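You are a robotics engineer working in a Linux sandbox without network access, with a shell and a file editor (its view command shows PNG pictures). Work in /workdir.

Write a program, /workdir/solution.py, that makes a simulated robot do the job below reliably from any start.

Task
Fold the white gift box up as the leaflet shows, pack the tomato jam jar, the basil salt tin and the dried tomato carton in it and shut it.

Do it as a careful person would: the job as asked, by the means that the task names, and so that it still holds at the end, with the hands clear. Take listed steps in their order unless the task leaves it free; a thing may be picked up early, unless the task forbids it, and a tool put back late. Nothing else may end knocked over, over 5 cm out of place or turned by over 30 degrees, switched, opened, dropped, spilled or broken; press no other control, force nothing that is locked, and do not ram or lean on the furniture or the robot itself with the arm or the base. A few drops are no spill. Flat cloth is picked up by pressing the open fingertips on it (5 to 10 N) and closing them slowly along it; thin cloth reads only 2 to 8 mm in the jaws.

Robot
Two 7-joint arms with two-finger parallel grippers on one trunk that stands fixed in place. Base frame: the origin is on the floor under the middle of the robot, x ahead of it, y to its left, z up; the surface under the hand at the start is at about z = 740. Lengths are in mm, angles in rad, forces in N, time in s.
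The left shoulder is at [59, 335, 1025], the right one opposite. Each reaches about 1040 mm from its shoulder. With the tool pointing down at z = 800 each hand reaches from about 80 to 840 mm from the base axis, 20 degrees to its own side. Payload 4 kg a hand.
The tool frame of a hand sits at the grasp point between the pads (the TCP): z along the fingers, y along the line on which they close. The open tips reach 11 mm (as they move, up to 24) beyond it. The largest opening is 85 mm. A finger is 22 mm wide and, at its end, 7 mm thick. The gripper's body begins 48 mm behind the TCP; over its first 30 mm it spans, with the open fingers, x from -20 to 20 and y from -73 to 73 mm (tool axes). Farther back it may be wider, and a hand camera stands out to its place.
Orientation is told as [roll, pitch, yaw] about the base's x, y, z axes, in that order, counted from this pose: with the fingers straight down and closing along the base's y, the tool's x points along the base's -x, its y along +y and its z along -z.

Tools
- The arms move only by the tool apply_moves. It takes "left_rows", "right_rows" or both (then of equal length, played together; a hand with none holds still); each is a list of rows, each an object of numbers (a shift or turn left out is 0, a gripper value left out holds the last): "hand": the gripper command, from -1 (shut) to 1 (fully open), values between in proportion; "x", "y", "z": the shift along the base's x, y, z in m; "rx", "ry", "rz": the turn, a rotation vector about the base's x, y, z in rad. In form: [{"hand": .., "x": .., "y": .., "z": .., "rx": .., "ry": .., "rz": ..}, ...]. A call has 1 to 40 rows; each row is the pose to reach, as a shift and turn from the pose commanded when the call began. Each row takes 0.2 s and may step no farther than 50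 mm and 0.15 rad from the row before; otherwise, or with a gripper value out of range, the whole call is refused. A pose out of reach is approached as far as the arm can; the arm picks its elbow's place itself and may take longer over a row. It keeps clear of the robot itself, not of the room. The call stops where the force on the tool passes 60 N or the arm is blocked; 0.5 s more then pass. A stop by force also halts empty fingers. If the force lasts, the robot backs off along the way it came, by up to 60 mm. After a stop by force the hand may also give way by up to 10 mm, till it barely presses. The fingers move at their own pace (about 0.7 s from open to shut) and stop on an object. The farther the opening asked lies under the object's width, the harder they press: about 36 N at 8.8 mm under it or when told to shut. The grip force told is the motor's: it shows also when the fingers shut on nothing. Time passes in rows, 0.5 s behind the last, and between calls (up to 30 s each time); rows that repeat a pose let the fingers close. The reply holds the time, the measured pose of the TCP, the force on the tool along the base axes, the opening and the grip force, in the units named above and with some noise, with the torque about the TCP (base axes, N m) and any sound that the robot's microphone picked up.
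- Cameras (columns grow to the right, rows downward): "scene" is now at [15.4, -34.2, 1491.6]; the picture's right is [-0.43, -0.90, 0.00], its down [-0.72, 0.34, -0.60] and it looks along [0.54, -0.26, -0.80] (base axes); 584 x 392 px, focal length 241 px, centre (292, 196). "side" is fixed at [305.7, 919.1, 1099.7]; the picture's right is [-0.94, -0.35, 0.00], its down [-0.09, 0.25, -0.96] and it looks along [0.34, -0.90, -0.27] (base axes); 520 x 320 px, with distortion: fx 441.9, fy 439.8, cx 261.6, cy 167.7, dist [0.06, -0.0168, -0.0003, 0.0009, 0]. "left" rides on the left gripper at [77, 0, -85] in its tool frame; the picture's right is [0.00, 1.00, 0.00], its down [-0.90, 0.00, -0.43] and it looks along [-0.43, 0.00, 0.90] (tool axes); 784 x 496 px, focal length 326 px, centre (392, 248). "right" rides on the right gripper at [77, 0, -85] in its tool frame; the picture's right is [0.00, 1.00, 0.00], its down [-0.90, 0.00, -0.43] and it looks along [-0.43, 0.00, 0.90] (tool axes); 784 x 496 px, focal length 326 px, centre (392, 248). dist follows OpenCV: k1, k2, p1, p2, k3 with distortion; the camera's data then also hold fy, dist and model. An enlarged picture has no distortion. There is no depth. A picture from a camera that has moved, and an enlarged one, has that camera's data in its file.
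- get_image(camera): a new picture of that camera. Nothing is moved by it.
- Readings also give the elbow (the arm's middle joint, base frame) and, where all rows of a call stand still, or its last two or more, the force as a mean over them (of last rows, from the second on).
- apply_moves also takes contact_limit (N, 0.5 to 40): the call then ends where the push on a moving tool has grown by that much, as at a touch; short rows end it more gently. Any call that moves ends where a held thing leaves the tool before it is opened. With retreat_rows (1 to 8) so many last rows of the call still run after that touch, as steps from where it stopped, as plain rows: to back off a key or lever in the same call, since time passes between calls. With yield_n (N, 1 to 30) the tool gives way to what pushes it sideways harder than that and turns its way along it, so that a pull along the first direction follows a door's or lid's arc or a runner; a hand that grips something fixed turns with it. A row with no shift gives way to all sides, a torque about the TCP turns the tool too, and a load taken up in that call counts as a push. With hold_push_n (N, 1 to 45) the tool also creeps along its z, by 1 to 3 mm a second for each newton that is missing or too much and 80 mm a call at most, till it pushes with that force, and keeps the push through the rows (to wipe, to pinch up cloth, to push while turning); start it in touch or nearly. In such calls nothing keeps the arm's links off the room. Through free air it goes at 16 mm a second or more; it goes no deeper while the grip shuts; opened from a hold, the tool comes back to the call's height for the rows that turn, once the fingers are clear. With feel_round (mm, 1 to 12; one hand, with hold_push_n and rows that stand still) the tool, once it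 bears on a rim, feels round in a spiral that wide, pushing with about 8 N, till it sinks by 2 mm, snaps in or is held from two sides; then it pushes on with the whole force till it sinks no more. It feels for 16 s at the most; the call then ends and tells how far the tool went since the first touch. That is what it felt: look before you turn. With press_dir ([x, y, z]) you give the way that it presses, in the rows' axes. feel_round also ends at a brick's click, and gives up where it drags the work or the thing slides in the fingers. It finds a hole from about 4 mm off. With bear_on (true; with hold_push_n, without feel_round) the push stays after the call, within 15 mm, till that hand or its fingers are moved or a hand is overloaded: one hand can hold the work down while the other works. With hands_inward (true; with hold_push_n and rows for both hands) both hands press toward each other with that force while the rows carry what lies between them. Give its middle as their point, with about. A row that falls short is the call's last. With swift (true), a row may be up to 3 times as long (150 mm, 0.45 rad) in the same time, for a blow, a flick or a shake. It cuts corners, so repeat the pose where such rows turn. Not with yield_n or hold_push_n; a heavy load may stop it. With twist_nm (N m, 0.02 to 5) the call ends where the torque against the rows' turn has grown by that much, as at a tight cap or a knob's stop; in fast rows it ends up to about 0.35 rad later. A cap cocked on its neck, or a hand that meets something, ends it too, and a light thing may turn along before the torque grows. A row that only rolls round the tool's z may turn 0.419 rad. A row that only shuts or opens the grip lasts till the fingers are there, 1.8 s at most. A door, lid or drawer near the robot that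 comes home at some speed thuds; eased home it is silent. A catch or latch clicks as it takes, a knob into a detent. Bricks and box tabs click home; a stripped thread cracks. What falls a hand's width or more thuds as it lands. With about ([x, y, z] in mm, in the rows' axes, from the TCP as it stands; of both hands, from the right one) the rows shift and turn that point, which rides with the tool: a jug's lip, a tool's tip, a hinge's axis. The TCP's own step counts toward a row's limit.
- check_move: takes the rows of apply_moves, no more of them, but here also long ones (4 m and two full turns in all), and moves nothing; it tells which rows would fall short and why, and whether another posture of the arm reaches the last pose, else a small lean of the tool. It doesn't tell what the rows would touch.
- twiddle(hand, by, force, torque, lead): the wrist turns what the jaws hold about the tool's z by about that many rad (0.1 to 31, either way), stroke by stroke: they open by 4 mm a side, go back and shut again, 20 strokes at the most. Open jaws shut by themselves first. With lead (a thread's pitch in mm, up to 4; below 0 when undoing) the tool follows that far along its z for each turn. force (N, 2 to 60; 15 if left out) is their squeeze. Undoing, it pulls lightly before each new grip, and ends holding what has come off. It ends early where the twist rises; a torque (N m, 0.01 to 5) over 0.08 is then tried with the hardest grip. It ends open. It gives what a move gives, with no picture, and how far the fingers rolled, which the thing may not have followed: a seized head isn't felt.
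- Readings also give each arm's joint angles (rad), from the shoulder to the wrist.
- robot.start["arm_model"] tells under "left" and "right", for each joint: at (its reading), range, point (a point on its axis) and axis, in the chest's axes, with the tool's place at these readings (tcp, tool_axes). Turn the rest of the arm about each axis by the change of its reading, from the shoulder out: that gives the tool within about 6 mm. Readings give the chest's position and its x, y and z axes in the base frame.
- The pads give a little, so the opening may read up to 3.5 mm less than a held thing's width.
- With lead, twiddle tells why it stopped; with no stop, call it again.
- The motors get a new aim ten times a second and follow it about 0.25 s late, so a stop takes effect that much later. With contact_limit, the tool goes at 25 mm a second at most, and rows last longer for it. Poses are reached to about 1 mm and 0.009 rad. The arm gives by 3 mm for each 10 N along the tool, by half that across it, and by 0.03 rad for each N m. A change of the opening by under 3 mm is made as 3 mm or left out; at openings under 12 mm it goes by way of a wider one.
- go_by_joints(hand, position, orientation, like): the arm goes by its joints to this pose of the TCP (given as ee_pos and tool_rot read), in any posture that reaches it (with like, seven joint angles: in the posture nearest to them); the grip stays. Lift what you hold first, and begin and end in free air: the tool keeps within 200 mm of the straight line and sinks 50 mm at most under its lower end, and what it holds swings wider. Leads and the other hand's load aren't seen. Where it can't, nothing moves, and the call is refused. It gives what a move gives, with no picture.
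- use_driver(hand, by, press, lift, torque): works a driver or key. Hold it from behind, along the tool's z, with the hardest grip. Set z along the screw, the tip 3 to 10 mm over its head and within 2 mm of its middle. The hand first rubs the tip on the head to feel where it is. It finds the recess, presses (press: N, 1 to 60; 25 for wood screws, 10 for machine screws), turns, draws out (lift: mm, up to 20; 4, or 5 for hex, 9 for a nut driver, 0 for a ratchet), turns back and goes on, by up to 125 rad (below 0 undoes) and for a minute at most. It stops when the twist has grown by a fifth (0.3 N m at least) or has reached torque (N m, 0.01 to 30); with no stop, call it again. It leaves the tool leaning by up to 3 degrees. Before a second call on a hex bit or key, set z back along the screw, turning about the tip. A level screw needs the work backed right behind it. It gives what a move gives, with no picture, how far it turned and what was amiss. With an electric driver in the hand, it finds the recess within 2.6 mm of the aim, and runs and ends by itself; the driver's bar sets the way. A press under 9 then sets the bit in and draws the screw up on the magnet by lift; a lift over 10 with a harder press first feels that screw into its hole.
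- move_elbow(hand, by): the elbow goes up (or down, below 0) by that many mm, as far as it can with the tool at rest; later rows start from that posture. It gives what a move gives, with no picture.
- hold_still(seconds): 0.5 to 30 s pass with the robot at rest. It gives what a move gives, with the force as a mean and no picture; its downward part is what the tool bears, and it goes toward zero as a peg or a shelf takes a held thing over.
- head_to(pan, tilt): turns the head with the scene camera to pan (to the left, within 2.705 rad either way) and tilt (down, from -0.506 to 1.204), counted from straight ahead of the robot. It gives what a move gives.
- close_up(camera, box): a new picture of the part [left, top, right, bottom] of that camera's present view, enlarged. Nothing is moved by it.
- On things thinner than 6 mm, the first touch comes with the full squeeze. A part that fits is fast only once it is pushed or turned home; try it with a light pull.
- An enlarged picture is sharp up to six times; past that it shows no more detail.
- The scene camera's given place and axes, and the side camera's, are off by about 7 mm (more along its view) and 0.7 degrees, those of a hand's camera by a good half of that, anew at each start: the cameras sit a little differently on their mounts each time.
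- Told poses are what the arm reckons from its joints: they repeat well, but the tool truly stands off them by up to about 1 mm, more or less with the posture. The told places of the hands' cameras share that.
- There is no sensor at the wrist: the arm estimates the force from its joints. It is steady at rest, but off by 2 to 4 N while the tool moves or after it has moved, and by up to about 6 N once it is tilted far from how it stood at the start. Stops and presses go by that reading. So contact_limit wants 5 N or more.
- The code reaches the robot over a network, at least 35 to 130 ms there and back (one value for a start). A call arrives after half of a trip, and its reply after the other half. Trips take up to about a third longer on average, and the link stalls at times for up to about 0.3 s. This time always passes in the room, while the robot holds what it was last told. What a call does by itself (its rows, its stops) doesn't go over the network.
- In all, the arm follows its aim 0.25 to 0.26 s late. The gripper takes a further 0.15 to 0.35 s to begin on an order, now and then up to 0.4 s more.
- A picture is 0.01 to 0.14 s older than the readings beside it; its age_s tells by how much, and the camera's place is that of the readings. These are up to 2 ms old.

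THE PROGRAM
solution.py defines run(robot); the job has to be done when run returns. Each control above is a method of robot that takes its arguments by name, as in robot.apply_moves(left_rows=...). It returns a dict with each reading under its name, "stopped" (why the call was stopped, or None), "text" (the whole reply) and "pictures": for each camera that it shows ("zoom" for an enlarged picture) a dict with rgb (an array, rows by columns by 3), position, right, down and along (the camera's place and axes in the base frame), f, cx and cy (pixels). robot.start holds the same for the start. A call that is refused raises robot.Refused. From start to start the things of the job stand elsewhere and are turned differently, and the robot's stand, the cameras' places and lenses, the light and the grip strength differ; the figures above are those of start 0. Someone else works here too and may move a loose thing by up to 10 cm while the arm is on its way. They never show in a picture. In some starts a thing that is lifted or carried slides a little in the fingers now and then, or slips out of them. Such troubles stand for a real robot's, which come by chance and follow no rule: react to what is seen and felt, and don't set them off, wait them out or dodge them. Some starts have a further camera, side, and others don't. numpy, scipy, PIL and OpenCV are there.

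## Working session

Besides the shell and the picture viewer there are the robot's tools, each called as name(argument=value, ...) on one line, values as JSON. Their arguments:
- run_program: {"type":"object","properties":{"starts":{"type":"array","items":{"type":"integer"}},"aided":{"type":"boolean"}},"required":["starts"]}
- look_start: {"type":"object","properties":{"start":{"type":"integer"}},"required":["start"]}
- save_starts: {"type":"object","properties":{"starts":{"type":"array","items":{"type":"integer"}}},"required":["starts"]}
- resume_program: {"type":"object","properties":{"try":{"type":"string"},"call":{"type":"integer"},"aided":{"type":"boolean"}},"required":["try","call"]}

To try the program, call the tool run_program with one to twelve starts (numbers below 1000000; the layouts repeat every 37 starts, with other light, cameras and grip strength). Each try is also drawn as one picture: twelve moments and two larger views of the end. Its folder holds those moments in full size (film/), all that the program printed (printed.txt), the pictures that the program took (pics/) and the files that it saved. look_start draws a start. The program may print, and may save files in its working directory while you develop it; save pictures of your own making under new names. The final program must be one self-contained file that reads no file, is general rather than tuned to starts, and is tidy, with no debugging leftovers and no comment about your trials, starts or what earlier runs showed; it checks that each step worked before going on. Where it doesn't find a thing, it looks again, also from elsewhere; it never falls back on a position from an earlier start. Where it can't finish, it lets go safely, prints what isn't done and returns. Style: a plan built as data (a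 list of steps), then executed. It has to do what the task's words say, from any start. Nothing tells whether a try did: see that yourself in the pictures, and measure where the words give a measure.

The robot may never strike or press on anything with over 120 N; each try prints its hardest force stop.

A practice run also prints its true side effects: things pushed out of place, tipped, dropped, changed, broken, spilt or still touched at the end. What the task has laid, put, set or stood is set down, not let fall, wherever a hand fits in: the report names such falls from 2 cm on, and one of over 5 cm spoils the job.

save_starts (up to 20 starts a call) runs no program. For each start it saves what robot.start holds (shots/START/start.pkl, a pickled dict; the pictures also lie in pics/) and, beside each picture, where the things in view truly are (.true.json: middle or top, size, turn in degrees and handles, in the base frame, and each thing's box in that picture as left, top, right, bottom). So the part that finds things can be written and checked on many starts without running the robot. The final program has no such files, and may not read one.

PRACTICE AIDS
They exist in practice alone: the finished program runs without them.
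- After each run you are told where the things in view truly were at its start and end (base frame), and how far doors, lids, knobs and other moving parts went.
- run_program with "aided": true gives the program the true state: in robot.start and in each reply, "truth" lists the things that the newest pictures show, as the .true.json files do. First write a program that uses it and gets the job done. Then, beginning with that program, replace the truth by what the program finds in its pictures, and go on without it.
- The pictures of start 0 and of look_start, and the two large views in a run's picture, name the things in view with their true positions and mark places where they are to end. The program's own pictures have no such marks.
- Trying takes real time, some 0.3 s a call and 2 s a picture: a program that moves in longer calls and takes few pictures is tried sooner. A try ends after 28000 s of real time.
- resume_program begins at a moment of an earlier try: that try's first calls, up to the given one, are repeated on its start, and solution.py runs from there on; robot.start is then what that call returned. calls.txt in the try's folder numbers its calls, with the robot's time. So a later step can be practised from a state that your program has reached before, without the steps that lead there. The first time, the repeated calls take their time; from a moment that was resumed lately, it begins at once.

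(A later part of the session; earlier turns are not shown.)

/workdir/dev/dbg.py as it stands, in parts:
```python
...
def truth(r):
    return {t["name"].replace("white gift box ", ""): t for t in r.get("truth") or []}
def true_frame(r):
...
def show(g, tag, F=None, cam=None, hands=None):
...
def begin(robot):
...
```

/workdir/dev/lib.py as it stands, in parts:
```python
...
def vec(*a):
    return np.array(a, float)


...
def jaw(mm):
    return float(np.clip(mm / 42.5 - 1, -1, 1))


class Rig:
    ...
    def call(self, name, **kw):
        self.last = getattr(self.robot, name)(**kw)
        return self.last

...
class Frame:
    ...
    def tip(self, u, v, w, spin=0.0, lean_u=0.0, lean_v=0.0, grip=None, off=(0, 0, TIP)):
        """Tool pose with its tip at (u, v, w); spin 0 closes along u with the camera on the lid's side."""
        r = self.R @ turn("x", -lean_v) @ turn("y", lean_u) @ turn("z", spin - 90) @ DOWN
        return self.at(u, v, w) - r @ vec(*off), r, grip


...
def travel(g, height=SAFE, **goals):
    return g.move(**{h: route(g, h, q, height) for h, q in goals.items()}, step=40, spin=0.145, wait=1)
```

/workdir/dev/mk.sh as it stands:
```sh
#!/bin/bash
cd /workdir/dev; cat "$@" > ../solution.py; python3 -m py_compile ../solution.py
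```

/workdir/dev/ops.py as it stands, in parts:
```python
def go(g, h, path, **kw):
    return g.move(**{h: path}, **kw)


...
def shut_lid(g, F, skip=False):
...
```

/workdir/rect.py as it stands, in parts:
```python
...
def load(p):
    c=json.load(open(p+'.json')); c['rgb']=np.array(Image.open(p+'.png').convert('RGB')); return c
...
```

View /tmp/a.png

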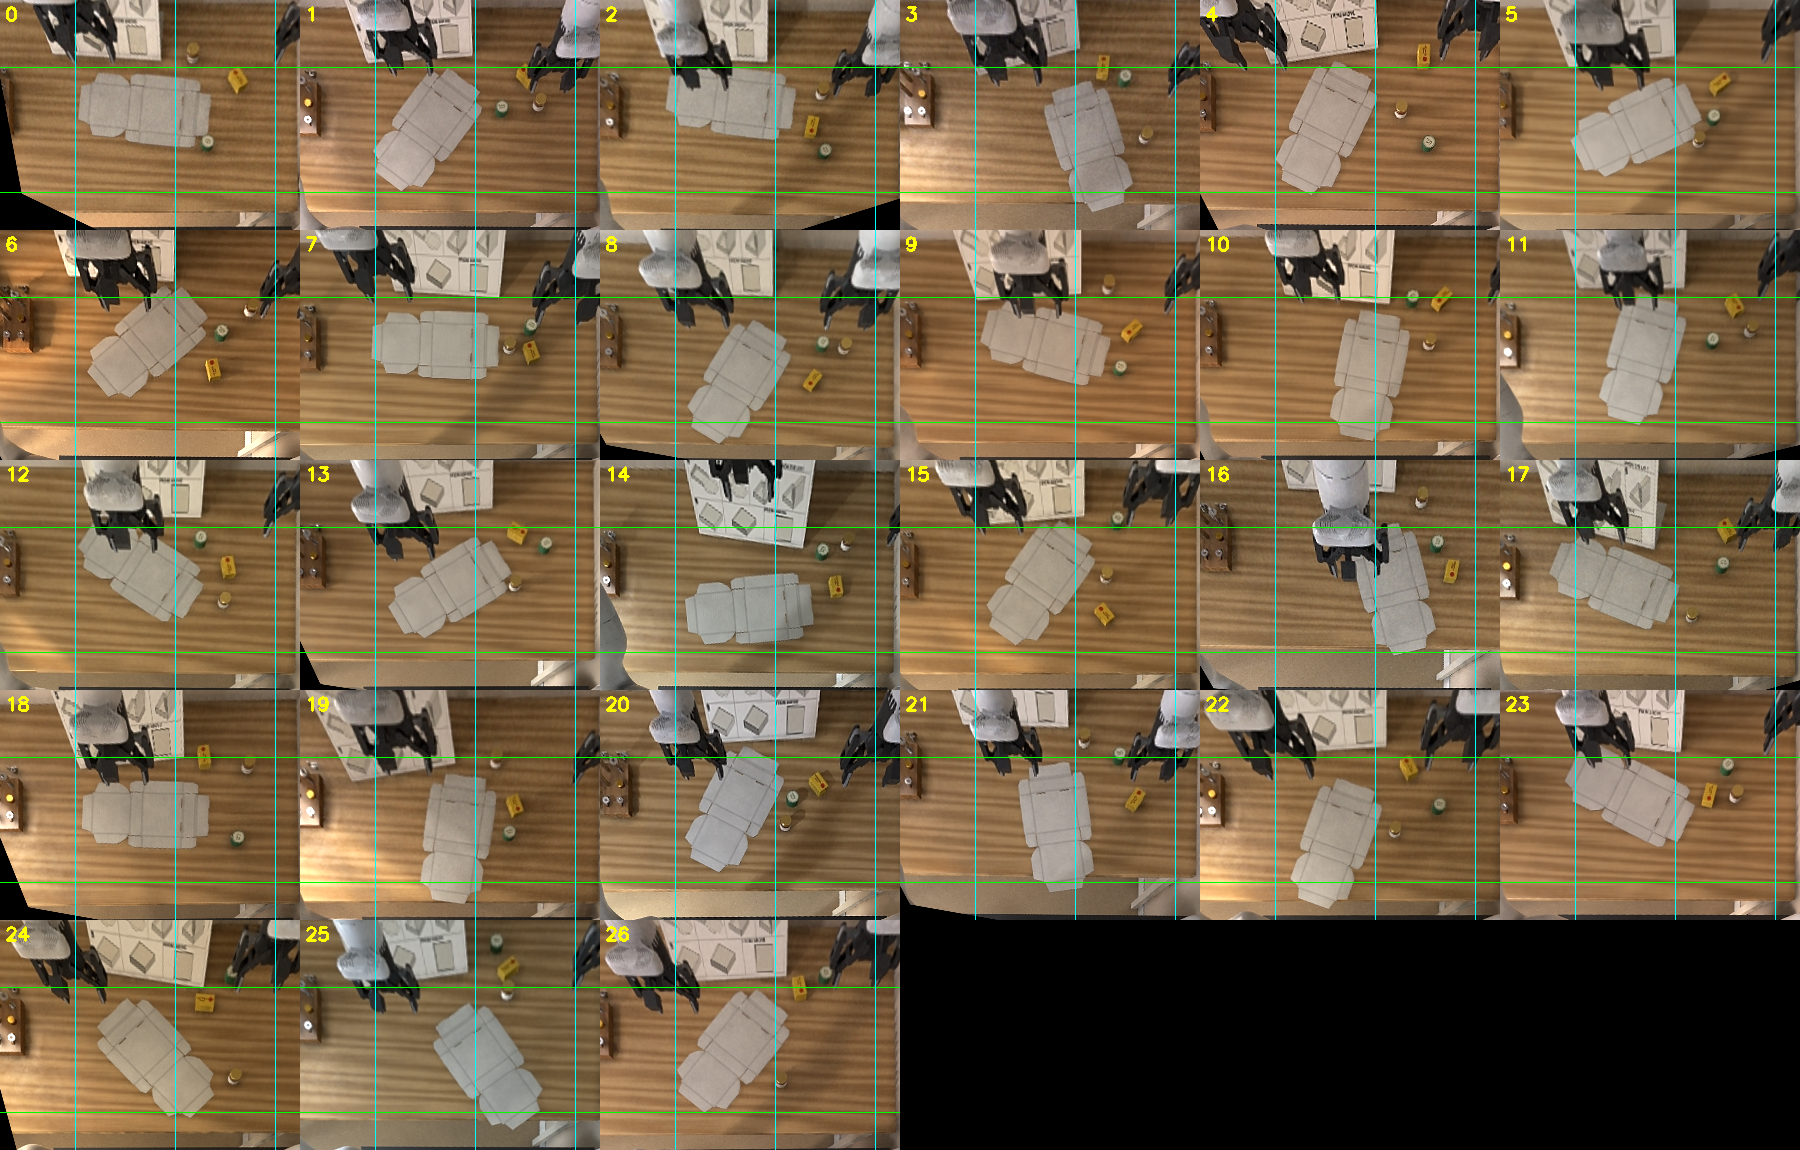

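View /workdir/start0/pics/000_scene.png

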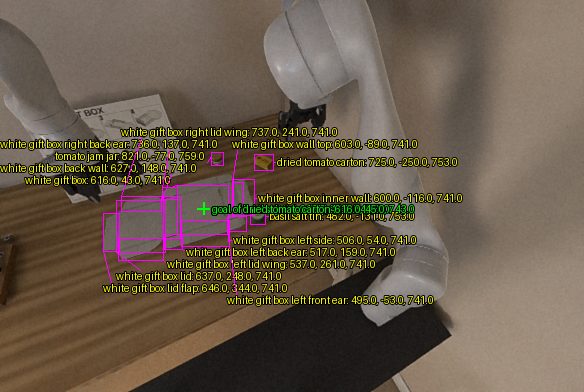

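```bash
cd /workdir; ls runs/0[234]*/pics/*left.png runs/0[234]*/pics/*right.png | tr '\n' ' '; python3 - <<'E'
import pickle
for s in range(27):
    d=pickle.load(open(f'shots/{s}/start.pkl','rb'))
    print(s,{k:(round(v['f']),v['rgb'].shape[:2],'D' if 'dist' in v else '') for k,v in d['pictures'].items()})
print(d.keys(), d['pictures']['left'].keys())
E
```

```text
runs/021_start4/pics/046_right.png runs/024_start4/pics/051_right.png runs/031_start4/pics/074_left.png runs/032_start4/pics/080_right.png runs/032_start4/pics/084_right.png runs/033_start4/pics/081_right.png runs/033_start4/pics/085_right.png runs/034_start4/pics/086_right.png 0 {'scene': (241, (392, 584), ''), 'right': (326, (496, 784), ''), 'left': (326, (496, 784), ''), 'side': (442, (320, 520), 'D')}
1 {'scene': (276, (392, 584), ''), 'right': (326, (496, 784), ''), 'left': (326, (496, 784), ''), 'side': (392, (320, 520), 'D')}
2 {'scene': (252, (392, 584), ''), 'right': (326, (496, 784), ''), 'left': (326, (496, 784), ''), 'side': (442, (320, 520), 'D')}
3 {'scene': (230, (392, 584), ''), 'right': (326, (496, 784), ''), 'left': (326, (496, 784), ''), 'side': (442, (320, 520), 'D')}
4 {'scene': (284, (392, 584), ''), 'right': (326, (496, 784), ''), 'left': (326, (496, 784), ''), 'side': (377, (320, 520), 'D')}
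5 {'scene': (230, (392, 584), ''), 'right': (326, (496, 784), ''), 'left': (326, (496, 784), ''), 'side': (357, (320, 520), 'D')}
6 {'scene': (243, (392, 584), ''), 'right': (326, (496, 784), ''), 'left': (326, (496, 784), ''), 'side': (410, (320, 520), 'D')}
7 {'scene': (270, (392, 584), ''), 'right': (326, (496, 784), ''), 'left': (326, (496, 784), ''), 'side': (442, (320, 520), 'D')}
8 {'scene': (244, (392, 584), ''), 'right': (326, (496, 784), ''), 'left': (326, (496, 784), ''), 'side': (423, (320, 520), 'D')}
9 {'scene': (272, (392, 584), ''), 'right': (326, (496, 784), ''), 'left': (326, (496, 784), ''), 'side': (442, (320, 520), 'D')}
10 {'scene': (249, (392, 584), ''), 'right': (326, (496, 784), ''), 'left': (326, (496, 784), ''), 'side': (414, (320, 520), 'D')}
11 {'scene': (245, (392, 584), ''), 'right': (326, (496, 784), ''), 'left': (326, (496, 784), ''), 'side': (360, (320, 520), 'D')}
12 {'scene': (221, (392, 584), ''), 'right': (326, (496, 784), ''), 'left': (326, (496, 784), ''), 'side': (394, (320, 520), 'D')}
13 {'scene': (276, (392, 584), ''), 'right': (326, (496, 784), ''), 'left': (326, (496, 784), ''), 'side': (442, (320, 520), 'D')}
14 {'scene': (225, (392, 584), ''), 'right': (326, (496, 784), ''), 'left': (326, (496, 784), ''), 'side': (403, (320, 520), 'D')}
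15 {'scene': (227, (392, 584), ''), 'right': (326, (496, 784), ''), 'left': (326, (496, 784), ''), 'side': (442, (320, 520), 'D')}
16 {'scene': (272, (392, 584), ''), 'right': (326, (496, 784), ''), 'left': (326, (496, 784), ''), 'side': (442, (320, 520), 'D')}
17 {'scene': (301, (392, 584), ''), 'right': (326, (496, 784), ''), 'left': (326, (496, 784), ''), 'side': (442, (320, 520), 'D')}
18 {'scene': (295, (392, 584), ''), 'right': (326, (496, 784), ''), 'left': (326, (496, 784), ''), 'side': (442, (320, 520), 'D')}
19 {'scene': (234, (392, 584), ''), 'right': (326, (496, 784), ''), 'left': (326, (496, 784), ''), 'side': (442, (320, 520), 'D')}
20 {'scene': (274, (392, 584), ''), 'right': (326, (496, 784), ''), 'left': (326, (496, 784), ''), 'side': (389, (320, 520), 'D')}
21 {'scene': (252, (392, 584), ''), 'right': (326, (496, 784), ''), 'left': (326, (496, 784), ''), 'side': (442, (320, 520), 'D')}
22 {'scene': (257, (392, 584), ''), 'right': (326, (496, 784), ''), 'left': (326, (496, 784), ''), 'side': (442, (320, 520), 'D')}
23 {'scene': (294, (392, 584), ''), 'right': (326, (496, 784), ''), 'left': (326, (496, 784), ''), 'side': (353, (320, 520), 'D')}
24 {'scene': (268, (392, 584), ''), 'right': (326, (496, 784), ''), 'left': (326, (496, 784), ''), 'side': (442, (320, 520), 'D')}
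25 {'scene': (233, (392, 584), ''), 'right': (326, (496, 784), ''), 'left': (326, (496, 784), ''), 'side': (442, (320, 520), 'D')}
26 {'scene': (288, (392, 584), ''), 'right': (326, (496, 784), ''), 'left': (326, (496, 784), ''), 'side': (442, (320, 520), 'D')}
dict_keys(['stopped', 'text', 'time_s', 'left_ee_pos', 'left_tool_rot', 'left_contact_force', 'left_ft_torque', 'left_opening', 'left_gripper_force', 'left_joint angles', 'left_elbow', 'right_ee_pos', 'right_tool_rot', 'right_contact_force', 'right_ft_torque', 'right_opening', 'right_gripper_force', 'right_joint angles', 'right_elbow', 'chest position', 'chest axes', 'head pan, tilt', 'pictures', 'arm_model']) dict_keys(['position', 'right', 'down', 'along', 'f', 'cx', 'cy', 'age_s', 'rgb'])
```

```bash
cd /workdir; python3 - <<'E'
from PIL import Image
fs="runs/024_start4/pics/051_right.png runs/033_start4/pics/085_right.png runs/034_start4/pics/086_right.png shots/19/pics/000_left.png".split()
W=Image.new('RGB',(784*2,496*2))
for i,f in enumerate(fs): W.paste(Image.open(f),((i%2)*784,(i//2)*496))
W.save('/tmp/a.png')
E
cat runs/047_start4/solution.py | tail -12; cat runs/034_start4/solution.py | tail -50
```

```text
    go(g, o, [H(-68, 42, 8)], step=5, wait=1); show(g, "horn", F)
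    go(g, h, [Q(66, 40, 0, 15), Q(67, 110, 0, 20)], step=12, wait=1); show(g, "slid", F)
    for a in (76, 81):
        go(g, h, [Q(a, 92, 2, 16)], step=6, wait=1); show(g, f"lid{a}", F)
    go(g, o, [H(-70, 55, 8), H(-105, 62, 8)], step=6, wait=1); show(g, "out", F)
    go(g, h, [Q(90, 100, 4, 10)], step=4, wait=2); show(g, f"home", F, hands=[h])
    go(g, h, [Q(90, 100, -10, 10), Q(90, -100, -170, 10)], step=15, wait=3); show(g, "off", F, "scene", hands=[h])
    g.call("hold_still", seconds=30); show(g, "later", F, "scene", hands=[h])

def run(robot):
    g = Rig(robot); F = Frame(519, 169, 90)
    shut_lid(g, F, True)
    travel(g, **{h: P(0, gap=42), o: hold_pose(F, -s, 0, -e * 20, 12, 20)})
    go(g, o, [hold_pose(F, -s, 0, -e * 20, -4, 20)], step=5, wait=1)
    go(g, h, [P(a) for a in np.linspace(0, over, 18)], step=8, wait=2); show(g, "ear over", F)
    go(g, h, [P(a) for a in np.linspace(over, 60, 8)], step=12, wait=1); show(g, "ear rest", F, hands=[h])


def tip_depth(opening):
    return float(np.interp(opening, [0, 25, 50, 70, 85], [24, 24, 21, 16.5, 11]))


def shift_tray(g, F, goal, h="left"):
    s = SIGN[h]
    P = lambda K, w, o: K.tip(0, -78.1, w, s * 270, grip=jaw(o))
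    travel(g, **{h: P(F, 70, 36)})
    go(g, h, [P(F, 24, 36), P(F, 24, 0)], step=12, wait=4); print("pinch", g.last[h + "_opening"])
    go(g, h, [P(F, 26, 0), P(goal, 26, 0), P(goal, 24, 0)], step=12, spin=0.05, wait=1)
    go(g, h, [P(goal, 24, 30)], wait=3)
    go(g, h, [P(goal, 80, 30)], step=20)


def crease(g, F, h, P, hinge, length, hold, low=-6):
    o = HAND[-SIGN[h]]
    travel(g, **{h: P(hinge + length + 9, 12), o: hold(12)})
    go(g, o, [hold(-12)], step=6, wait=1)
    hinge = lift_edge(g, h, P, hinge, length, 56, 15); show(g, "lifted", F)
    k = length / 48
    go(g, h, [P(hinge + a * k, w * k if w > 0 else w, 0) for a, w in ((8, 31), (-3, 34), (-19, 30), (-31, 18), (-36, low))], step=5, wait=2); show(g, "over", F)
    go(g, h, [P(hinge + a * k, w * k, 0) for a, w in ((-31, 25), (-7, 38), (24, 38))], step=8, wait=1); show(g, "rest", F, hands=[h])


def fold_wing(g, F, s):
    P = lambda a, w, lean=-5: F.tip(s * a, 215, w, s * 270, lean_u=s * lean, grip=SHUT, off=(-11, 0, TIP))
    crease(g, F, HAND[s], P, 82, 39.5, lambda w: hold_pose(F, -s, s * 8, 215, w, 20))


def fold_flap(g, F, s):
    P = lambda a, w, lean=-5: F.tip(0, a, w, 0, lean_v=lean, grip=SHUT, off=(-11, 0, TIP))
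    crease(g, F, HAND[s], P, 282.6, 39, lambda w: F.tip(0, 190, w, -s * 180, lean_v=-20, grip=SHUT))

def run(robot):
    g, F = begin(robot)
    travel(g, right=F.tip(-250,0,120,-270))
    shift_tray(g, F, Frame(600,170,90)); g.call("get_image", camera="scene"); F = true_frame(g.last); print(F.o,F.yaw)
    for s in (1,-1):
        fold_ear(g, F, s, 1); F = true_frame(g.last)
    for s in (1,-1):
        fold_wing(g, F, s); F = true_frame(g.last)
    fold_flap(g, F, -1)
    travel(g, left=F.tip(200,0,120,270), right=F.tip(-200,0,120,-270))
    show(g,"end",F,"scene")
```

View /tmp/a.png

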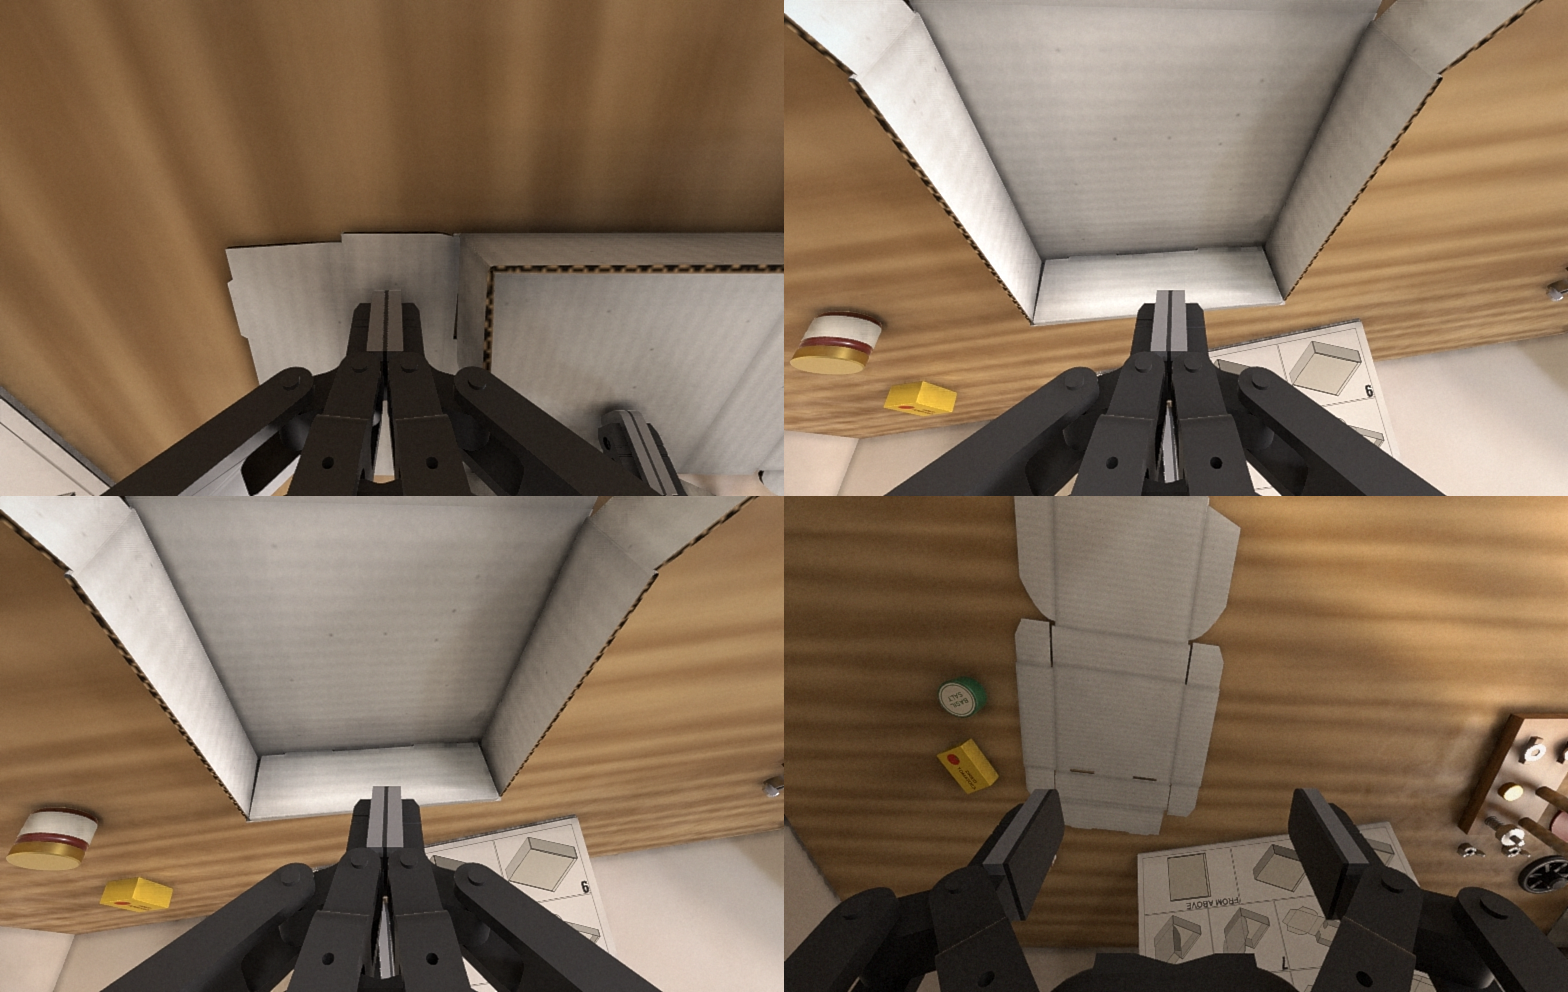

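```bash
cd /workdir; python3 - <<'E'
import json,numpy as np,glob
S=np.array([59,-335,1025.])
def need(p,dirn=None):
    d=(p-S)[:2]; d/=np.linalg.norm(d)
    if dirn is not None: d=dirn*np.sign(dirn@d)
    for l in range(0,80,2):
        t=np.radians(l); z=np.array([*(d*np.sin(t)),-np.cos(t)])
        if max(np.linalg.norm(p+[0,0,h]-309.5*z-S) for h in (0,70))<718: return l
    return 99
for s in range(27):
    T={}
    for f in glob.glob(f'shots/{s}/pics/*.true.json'):
        for t in json.load(open(f))['things']: T[t['name']]=t
    b=T['white gift box']; o=f"{s:2d} box{b['centre'][:2]} {b['yaw']:.0f} "
    for n in ('tomato jam jar','basil salt tin','dried tomato carton'):
        if n not in T: o+=' -'; continue
        t=T[n]; p=np.array(t['centre']); o+=f" {n[-3:]}{[int(a) for a in p[:2]]} {need(p)}"
        if 'cart' in n:
            y=np.radians(t['yaw']); o+=f" yaw{t['yaw']:.0f} narrow:{need(p,np.array([np.cos(y),np.sin(y)]))} long:{need(p,np.array([-np.sin(y),np.cos(y)]))}"
    print(o)
print([ (t['name'],t.get('centre'),t.get('size')) for t in T.values() if 'gift' not in t['name']])
E
```

```text
 0 box[616.0, 43.0] -6  jar[821, -77] 18 tin[482, -131] 0 ton[725, -250] 0 yaw-149 narrow:0 long:0
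 1 box[601.0, 156.0] 54  jar[643, -249] 0 tin[623, -103] 0 ton[753, -199] 0 yaw-139 narrow:0 long:0
 2 box[667.0, 118.0] -7  jar[701, -174] 0 tin[469, -187] 0 ton[564, -135] 0 yaw-12 narrow:0 long:0
 3 box[562.0, -33.0] 107  jar[529, -270] 0 tin[759, -189] 2 ton[802, -104] 14 yaw174 narrow:14 long:99
 4 box[597.0, 168.0] 64  jar[598, -97] 0 tin[475, -203] 0 ton[805, -182] 10 yaw0 narrow:10 long:99
 5 box[590.0, 85.0] 25  jar[505, -100] 0 tin[596, -158] 0 ton[727, -184] 0 yaw127 narrow:0 long:0
 6 box[658.0, 69.0] 41  jar[739, -288] 0 tin[646, -173] 0 ton[501, -142] 0 yaw-166 narrow:0 long:0
 7 box[620.0, 88.0] -2  jar[600, -136] 0 tin[678, -221] 0 ton[577, -222] 0 yaw-161 narrow:0 long:0
 8 box[534.0, 115.0] 60  jar[619, -278] 0 tin[629, -188] 0 ton[480, -150] 0 yaw-36 narrow:0 long:0
 9 box[611.0, 55.0] -14  jar[842, -130] 20 tin[516, -178] 0 ton[666, -224] 0 yaw-47 narrow:0 long:0
10 box[551.0, 15.0] 79  jar[605, -212] 0 tin[780, -146] 8 ton[779, -262] 4 yaw-45 narrow:6 long:4
11 box[623.0, 115.0] 74  jar[666, -299] 0 tin[623, -148] 0 ton[761, -235] 0 yaw29 narrow:0 long:0
12 box[604.0, 82.0] -32  jar[503, -193] 0 tin[747, -98] 4 ton[637, -209] 0 yaw-169 narrow:0 long:0
13 box[600.0, 50.0] 31  jar[572, -159] 0 tin[730, -282] 0 ton[782, -169] 6 yaw60 narrow:10 long:10
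14 box[479.0, 29.0] 6  jar[734, -291] 0 tin[699, -193] 0 ton[559, -248] 0 yaw10 narrow:0 long:0
15 box[635.0, 100.0] 55  jar[600, -123] 0 tin[818, -166] 14 ton[451, -116] 0 yaw-141 narrow:0 long:0
16 box[619.0, -59.0] 104  jar[895, -179] 28 tin[723, -240] 0 ton[617, -298] 0 yaw-11 narrow:0 long:0
17 box[574.0, 177.0] -21  jar[454, -69] 0 tin[658, -190] 0 ton[795, -207] 8 yaw-150 narrow:8 long:26
18 box[581.0, 55.0] -2  jar[760, -284] 0 tin[473, -240] 0 ton[798, -112] 12 yaw-173 narrow:12 long:99
19 box[543.0, 70.0] 82  jar[776, -75] 10 tin[490, -127] 0 ton[597, -149] 0 yaw21 narrow:0 long:0
20 box[660.0, 128.0] 62  jar[530, -51] 0 tin[632, -79] 0 ton[690, -184] 0 yaw37 narrow:0 long:0
21 box[580.0, 83.0] 98  jar[849, -31] 26 tin[788, -170] 8 ton[616, -236] 0 yaw145 narrow:0 long:0
22 box[514.0, 148.0] 70  jar[493, -69] 0 tin[588, -240] 0 ton[739, -123] 2 yaw-153 narrow:2 long:4
23 box[606.0, 115.0] -26  jar[629, -242] 0 tin[740, -208] 0 ton[629, -138] 0 yaw-15 narrow:0 long:0
24 box[555.0, 107.0] 134  jar[429, -239] 0 tin[826, -232] 12 ton[718, -126] 0 yaw85 narrow:0 long:0
25 box[531.0, -4.0] 126  jar[759, -112] 6 tin[942, -69] 42 ton[847, -115] 20 yaw128 narrow:99 long:22
26 box[598.0, 114.0] 51  jar[423, -32] 0 tin[833, -208] 14 ton[782, -107] 10 yaw11 narrow:10 long:99
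[('tomato jam jar', [423.0, -32.0, 759.0], [43.0, 43.0, 39.0]), ('basil salt tin', [833.0, -208.0, 753.0], [51.0, 51.0, 26.0]), ('dried tomato carton', [782.0, -107.0, 753.0], [70.0, 42.0, 26.0])]
```

```bash
cd /workdir/dev; cat > e12.py <<'E'

def run(robot):
    g, F = begin(robot); F = Frame(519, 169, 90)
    show(g, "start", F)
    T = truth(g.last)
    travel(g, height=200, left=F.tip(230, -20, 180, 270))
    h = "right"
    for name, wide, tall, spot in (("basil salt tin", 51, 26, (-36, -17)), ("tomato jam jar", 43, 39, (36, -17)), ("dried tomato carton", 42, 26, (0, 46))):
        t = T[name]; c = vec(*t["centre"])
        yaw = math.degrees(math.atan2(c[1] + 335, c[0] - 59))
        if "carton" in name:
            yaw += (t["yaw"] - yaw + 90) % 180 - 90
        K = Frame(c[0], c[1], yaw)
        low = max(7, tall - 22)
        G = lambda K, u, v, w, o: K.tip(u, v, w, -270, lean_u=-16, grip=jaw(o), off=(0, 0, 22))
        travel(g, height=170, right=G(K, 0, 0, 110, wide + 24)); show(g, "hover", K, "right", hands=[h])
        go(g, h, [G(K, 0, 0, low, wide + 24)], step=20, wait=1)
        go(g, h, [G(K, 0, 0, low, wide - 3)], wait=4); show(g, "grip", K, hands=[h]); print(g.last["right_opening"], g.last["right_gripper_force"])
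        go(g, h, [G(K, 0, 0, low + 15, wide - 3)], step=10, wait=1); show(g, "up", K, "right", hands=[h]); print(g.last["right_opening"], g.last["right_gripper_force"])
        travel(g, height=85, right=G(F, *spot, low + 66, wide - 3)); show(g, "over", F, "right", hands=[h]); print(g.last["right_opening"], g.last["right_gripper_force"])
        go(g, h, [G(F, *spot, low + 10, wide - 3)], step=15)
        go(g, h, [G(F, *spot, low + 3, wide - 3)], step=4, wait=1); show(g, "down", F, hands=[h])
        go(g, h, [G(F, *spot, low + 3, wide + 9)], wait=3); show(g, "open", F, hands=[h])
        go(g, h, [G(F, *spot, 110, wide + 9)], step=20, wait=1); show(g, "clear", F, "right", hands=[h])
    g.call("get_image", camera="left"); F = true_frame(g.last); print(F.o, F.yaw)
    travel(g, height=200, left=F.tip(120, 60, 110, 180), right=F.tip(-150, 100, 200, -270))
    shut_lid(g, F)
E
sed -i 's/g.call("hold_still", seconds=30); show(g, "later"/g.call("hold_still", seconds=3); show(g, "later"/' ops.py
./mk.sh lib.py dbg.py ops.py e12.py; sed -n 112,124p ../runs/046_start4/calls.txt | cut -c1-150
```

```text
112 319.8 s apply_moves
113 323.8 s apply_moves
114 327.1 s apply_moves
115 329.9 s apply_moves
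116 331.9 s apply_moves
117 333.0 s apply_moves
118 333.1 s get_image
119 337.3 s apply_moves
120 341.1 s apply_moves
121 342.9 s apply_moves
122 348.5 s apply_moves
123 352.7 s apply_moves
124 354.7 s apply_moves
```

resume_program(try="runs/046_start4", call=118, aided=true)

```text
start 4: the program crashed; ended at 333 s after 1 calls; force stops 0; side effects: none; picture: runs/048_start4/film.png
truly, at the start (base frame, mm): white gift box middle [597.0, 168.0, 741.0], turned 64.0 degrees; tomato jam jar middle [598.0, -97.0, 759.0], turned 9.0 degrees; white gift box inside top [596.0, 168.0, 743.0], turned 64.0 degrees; basil salt tin middle [475.0, -203.0, 753.0], turned -123.0 degrees; dried tomato carton middle [805.0, -182.0, 753.0], turned 0.0 degrees; white gift box back wall middle [502.0, 214.0, 741.0], turned to -0.0 degrees (shut 90.0, open 0.0); white gift box lid middle [412.0, 257.0, 741.0], turned to 0.0 degrees (shut 90.0, open 0.0); white gift box right back ear middle [551.0, 313.0, 741.0], turned to 0.0 degrees (shut 90.0, open 0.0); white gift box right lid wing middle [452.0, 349.0, 741.0], turned to 0.0 degrees (shut 90.0, open 0.0); white gift box left lid wing middle [365.0, 168.0, 741.0], turned to 0.0 degrees (shut 90.0, open 0.0); white gift box left back ear middle [455.0, 114.0, 741.0], turned to 0.0 degrees (shut 90.0, open 0.0); white gift box lid flap middle [325.0, 299.0, 741.0], turned to 0.0 degrees (shut 90.0, open 0.0); white gift box right side middle [645.0, 267.0, 741.0], turned to 0.0 degrees (shut 90.0, open 0.0); white gift box left side middle [549.0, 68.0, 741.0], turned to 0.0 degrees (shut 90.0, open 0.0); white gift box front wall middle [693.0, 122.0, 741.0], turned to -0.0 degrees (shut 90.0, open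 0.0); white gift box right front ear middle [742.0, 221.0, 741.0], turned to -0.0 degrees (shut 90.0, open 0.0)
truly, at the end (base frame, mm): white gift box middle [519.0, 169.0, 741.0], turned 90.0 degrees; tomato jam jar middle [598.0, -97.0, 759.0], turned 9.0 degrees; white gift box inside top [517.0, 169.0, 743.0], turned 90.0 degrees; basil salt tin middle [475.0, -203.0, 753.0], turned -123.0 degrees; dried tomato carton middle [805.0, -182.0, 753.0], turned 0.0 degrees; white gift box wall top middle [598.0, 169.0, 790.0], turned to 76.7 degrees (shut 90.0, open 0.0); white gift box inner wall middle [594.0, 169.0, 767.0], turned to 102.2 degrees (shut 90.0, open 0.0); white gift box front wall middle [601.0, 169.0, 766.0], turned to 89.6 degrees (shut 90.0, open 0.0); white gift box right side middle [519.0, 256.0, 766.0], turned to 89.6 degrees (shut 90.0, open 0.0); white gift box left side middle [519.0, 83.0, 766.0], turned to 89.4 degrees (shut 90.0, open 0.0); white gift box right back ear middle [441.0, 229.0, 766.0], turned to 90.9 degrees (shut 90.0, open 0.0); white gift box left back ear middle [442.0, 110.0, 766.0], turned to 91.5 degrees (shut 90.0, open 0.0); white gift box back wall middle [418.0, 169.0, 756.0], turned to 35.7 degrees (shut 90.0, open 0.0); white gift box left lid wing middle [344.0, 88.0, 831.0], turned to 92.8 degrees (shut 90.0, open 0.0); white gift box lid middle [336.0, 169.0, 814.0], turned to -0.2 degrees (shut 90.0, open 0.0); white gift box right lid wing middle [344.0, 251.0, 831.0], turned to 92.3 degrees (shut 90.0, open 0.0)
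truly, parts that move: white gift box back wall turns from 90 (shut) to 0 (open) degrees: -0 at the start, -0.1 to 90.6 on the way, 35.7 at the end; white gift box lid turns from 90 (shut) to 0 (open) degrees: 0 at the start, -1.9 to 11.9 on the way, -0.2 at the end; white gift box right back ear turns from 90 (shut) to 0 (open) degrees: 0 at the start, 0 to 91.1 on the way, 90.9 at the end; white gift box right lid wing turns from 90 (shut) to 0 (open) degrees: 0 at the start, 0 to 92.3 on the way, 92.3 at the end; white gift box left lid wing turns from 90 (shut) to 0 (open) degrees: 0 at the start, 0 to 93.6 on the way, 92.8 at the end; white gift box left back ear turns from 90 (shut) to 0 (open) degrees: 0 at the start, 0 to 91.6 on the way, 91.5 at the end; white gift box lid flap turns from 90 (shut) to 0 (open) degrees: 0 at the start, 0 to 99.3 on the way, 51.4 at the end; white gift box right side turns from 90 (shut) to 0 (open) degrees: 0 at the start, 0 to 89.6 on the way, 89.6 at the end
Traceback (most recent call last):
  File "solution.py", line 352, in run
    show(g, "start", F)
    ~~~~^^^^^^^^^^^^^^^
  File "solution.py", line 157, in show
    s = f"[{tag}] t={r['time_s']}"
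                     ~^^^^^^^^^^
KeyError: 'time_s'
```

```bash
cd /workdir/dev; sed -i "s/t={r\['time_s'\]}/t={r.get('time_s')}/" dbg.py; sed -i 's/    show(g, "start", F)/    print(g.last.keys(), robot.start.keys())/' e12.py; ./mk.sh lib.py dbg.py ops.py e12.py
```

```text
(no output)
```

resume_program(try="runs/046_start4", call=118, aided=true)

```text
start 4: the program crashed; ended at 389 s after 29 calls; force stops 0; side effects: none; picture: runs/049_start4/film.png
truly, at the start (base frame, mm): white gift box middle [597.0, 168.0, 741.0], turned 64.0 degrees; tomato jam jar middle [598.0, -97.0, 759.0], turned 9.0 degrees; white gift box inside top [596.0, 168.0, 743.0], turned 64.0 degrees; basil salt tin middle [475.0, -203.0, 753.0], turned -123.0 degrees; dried tomato carton middle [805.0, -182.0, 753.0], turned 0.0 degrees; white gift box back wall middle [502.0, 214.0, 741.0], turned to -0.0 degrees (shut 90.0, open 0.0); white gift box lid middle [412.0, 257.0, 741.0], turned to 0.0 degrees (shut 90.0, open 0.0); white gift box right back ear middle [551.0, 313.0, 741.0], turned to 0.0 degrees (shut 90.0, open 0.0); white gift box right lid wing middle [452.0, 349.0, 741.0], turned to 0.0 degrees (shut 90.0, open 0.0); white gift box left lid wing middle [365.0, 168.0, 741.0], turned to 0.0 degrees (shut 90.0, open 0.0); white gift box left back ear middle [455.0, 114.0, 741.0], turned to 0.0 degrees (shut 90.0, open 0.0); white gift box lid flap middle [325.0, 299.0, 741.0], turned to 0.0 degrees (shut 90.0, open 0.0); white gift box right side middle [645.0, 267.0, 741.0], turned to 0.0 degrees (shut 90.0, open 0.0); white gift box left side middle [549.0, 68.0, 741.0], turned to 0.0 degrees (shut 90.0, open 0.0); white gift box front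 wall middle [693.0, 122.0, 741.0], turned to -0.0 degrees (shut 90.0, open 0.0); white gift box right front ear middle [742.0, 221.0, 741.0], turned to -0.0 degrees (shut 90.0, open 0.0)
truly, at the end (base frame, mm): white gift box middle [519.0, 169.0, 741.0], turned 90.0 degrees; tomato jam jar middle [537.0, 204.0, 762.0], turned 76.0 degrees; white gift box inside top [517.0, 169.0, 743.0], turned 90.0 degrees; basil salt tin middle [537.0, 132.0, 756.0], turned -52.0 degrees; white gift box wall top middle [598.0, 169.0, 790.0], turned to 76.7 degrees (shut 90.0, open 0.0); white gift box inner wall middle [594.0, 169.0, 767.0], turned to 102.2 degrees (shut 90.0, open 0.0); white gift box right side middle [519.0, 256.0, 766.0], turned to 89.6 degrees (shut 90.0, open 0.0); white gift box right front ear middle [597.0, 227.0, 766.0], turned to 89.6 degrees (shut 90.0, open 0.0); white gift box front wall middle [601.0, 169.0, 766.0], turned to 89.6 degrees (shut 90.0, open 0.0); white gift box right back ear middle [441.0, 229.0, 766.0], turned to 90.9 degrees (shut 90.0, open 0.0); white gift box left side middle [519.0, 83.0, 766.0], turned to 89.4 degrees (shut 90.0, open 0.0); white gift box left back ear middle [442.0, 110.0, 766.0], turned to 91.5 degrees (shut 90.0, open 0.0); white gift box back wall middle [418.0, 169.0, 756.0], turned to 35.7 degrees (shut 90.0, open 0.0); white gift box right lid wing middle [344.0, 251.0, 831.0], turned to 92.3 degrees (shut 90.0, open 0.0); white gift box lid middle [336.0, 169.0, 814.0], turned to -0.2 degrees (shut 90.0, open 0.0); white gift box left lid wing middle [344.0, 88.0, 831.0], turned to 92.8 degrees (shut 90.0, open 0.0)
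truly, parts that move: white gift box back wall turns from 90 (shut) to 0 (open) degrees: -0 at the start, -0 to 35.7 on the way, 35.7 at the end; white gift box lid turns from 90 (shut) to 0 (open) degrees: 0 at the start, -0.2 to 0 on the way, -0.2 at the end; white gift box right back ear turns from 90 (shut) to 0 (open) degrees: 0 at the start, 0 to 90.9 on the way, 90.9 at the end; white gift box right lid wing turns from 90 (shut) to 0 (open) degrees: 0 at the start, 0 to 92.3 on the way, 92.3 at the end; white gift box left lid wing turns from 90 (shut) to 0 (open) degrees: 0 at the start, 0 to 92.8 on the way, 92.8 at the end; white gift box left back ear turns from 90 (shut) to 0 (open) degrees: 0 at the start, 0 to 91.5 on the way, 91.5 at the end; white gift box lid flap turns from 90 (shut) to 0 (open) degrees: 0 at the start, 0 to 51.4 on the way, 51.4 at the end; white gift box right side turns from 90 (shut) to 0 (open) degrees: 0 at the start, 0 to 89.6 on the way, 89.6 at the end
dict_keys(['stopped', 'text', 'taken', 'truth', 'pictures']) dict_keys(['stopped', 'text', 'time_s', 'left_ee_pos', 'left_tool_rot', 'left_contact_force', 'left_ft_torque', 'left_opening', 'left_gripper_force', 'left_joint angles', 'left_elbow', 'right_ee_pos', 'right_tool_rot', 'right_contact_force', 'right_ft_torque', 'right_opening', 'right_gripper_force', 'right_joint angles', 'right_elbow', 'chest position', 'chest axes', 'head pan, tilt', 'taken', 'truth', 'pictures', 'arm_model'])
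[hover] t=338.4 Rtip=[-0.5,5.2,168.0] e=0.0 f=[-1,2,1] box=[519.0,169.0,741.0],90.0,0 LS=89 RS=90 RFE=90 RBE=91 FW=90 WT=77 IW=102 BW=36 LW=93 RW=92 the right upper arm leant on something, up to 25 N stopped in row 7 (right hand): the arm was blocked (upper arm on something outside); the commanded pose is now the measured one
[grip] t=343.1 Rtip=[0.0,-0.9,5.2] e=1.0 f=[-1,1,1] box=[519.0,169.0,741.0],90.0,0 LBE=92
49.9 17.3
[up] t=344.3 Rtip=[0.2,-0.6,19.7] e=0.8 f=[1,0,0] box=[519.0,169.0,741.0],90.0,0 
49.9 18.0
[over] t=353.0 Rtip=[-36.3,-17.4,71.6] e=1.0 f=[1,0,-1] box=[519.0,169.0,741.0],90.0,0 LFE=90
49.9 17.5
[down] t=355.7 Rtip=[-36.4,-17.6,8.0] e=1.1 f=[0,1,1] box=[519.0,169.0,741.0],90.0,0 
[open] t=357.5 Rtip=[-36.4,-17.6,8.1] e=1.1 f=[0,1,1] box=[519.0,169.0,741.0],90.0,0 
[clear] t=359.3 Rtip=[-36.3,-17.5,108.2] e=1.0 f=[0,0,0] box=[519.0,169.0,741.0],90.0,0 
[hover] t=368.7 Rtip=[0.5,-0.9,108.2] e=0.9 f=[-1,1,2] box=[519.0,169.0,741.0],90.0,0 
[grip] t=372.8 Rtip=[0.5,-0.7,15.2] e=0.7 f=[0,1,3] box=[519.0,169.0,741.0],90.0,0 
42.0 5.2
[up] t=373.9 Rtip=[0.3,-0.7,30.0] e=0.7 f=[0,1,-1] box=[519.0,169.0,741.0],90.0,0 
42.0 5.1
[over] t=382.6 Rtip=[36.0,-17.7,80.9] e=0.8 f=[1,1,0] box=[519.0,169.0,741.0],90.0,0 
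42.0 4.9
[down] t=385.3 Rtip=[35.8,-17.8,17.6] e=1.2 f=[1,0,0] box=[519.0,169.0,741.0],90.0,0 
[open] t=387.1 Rtip=[35.8,-17.8,17.7] e=1.1 f=[1,0,1] box=[519.0,169.0,741.0],90.0,0 
[clear] t=388.8 Rtip=[35.5,-17.5,108.5] e=1.2 f=[0,0,-1] box=[519.0,169.0,741.0],90.0,0 
Traceback (most recent call last):
  File "solution.py", line 357, in run
    t = T[name]; c = vec(*t["centre"])
        ~^^^^^^
KeyError: 'dried tomato carton'
```

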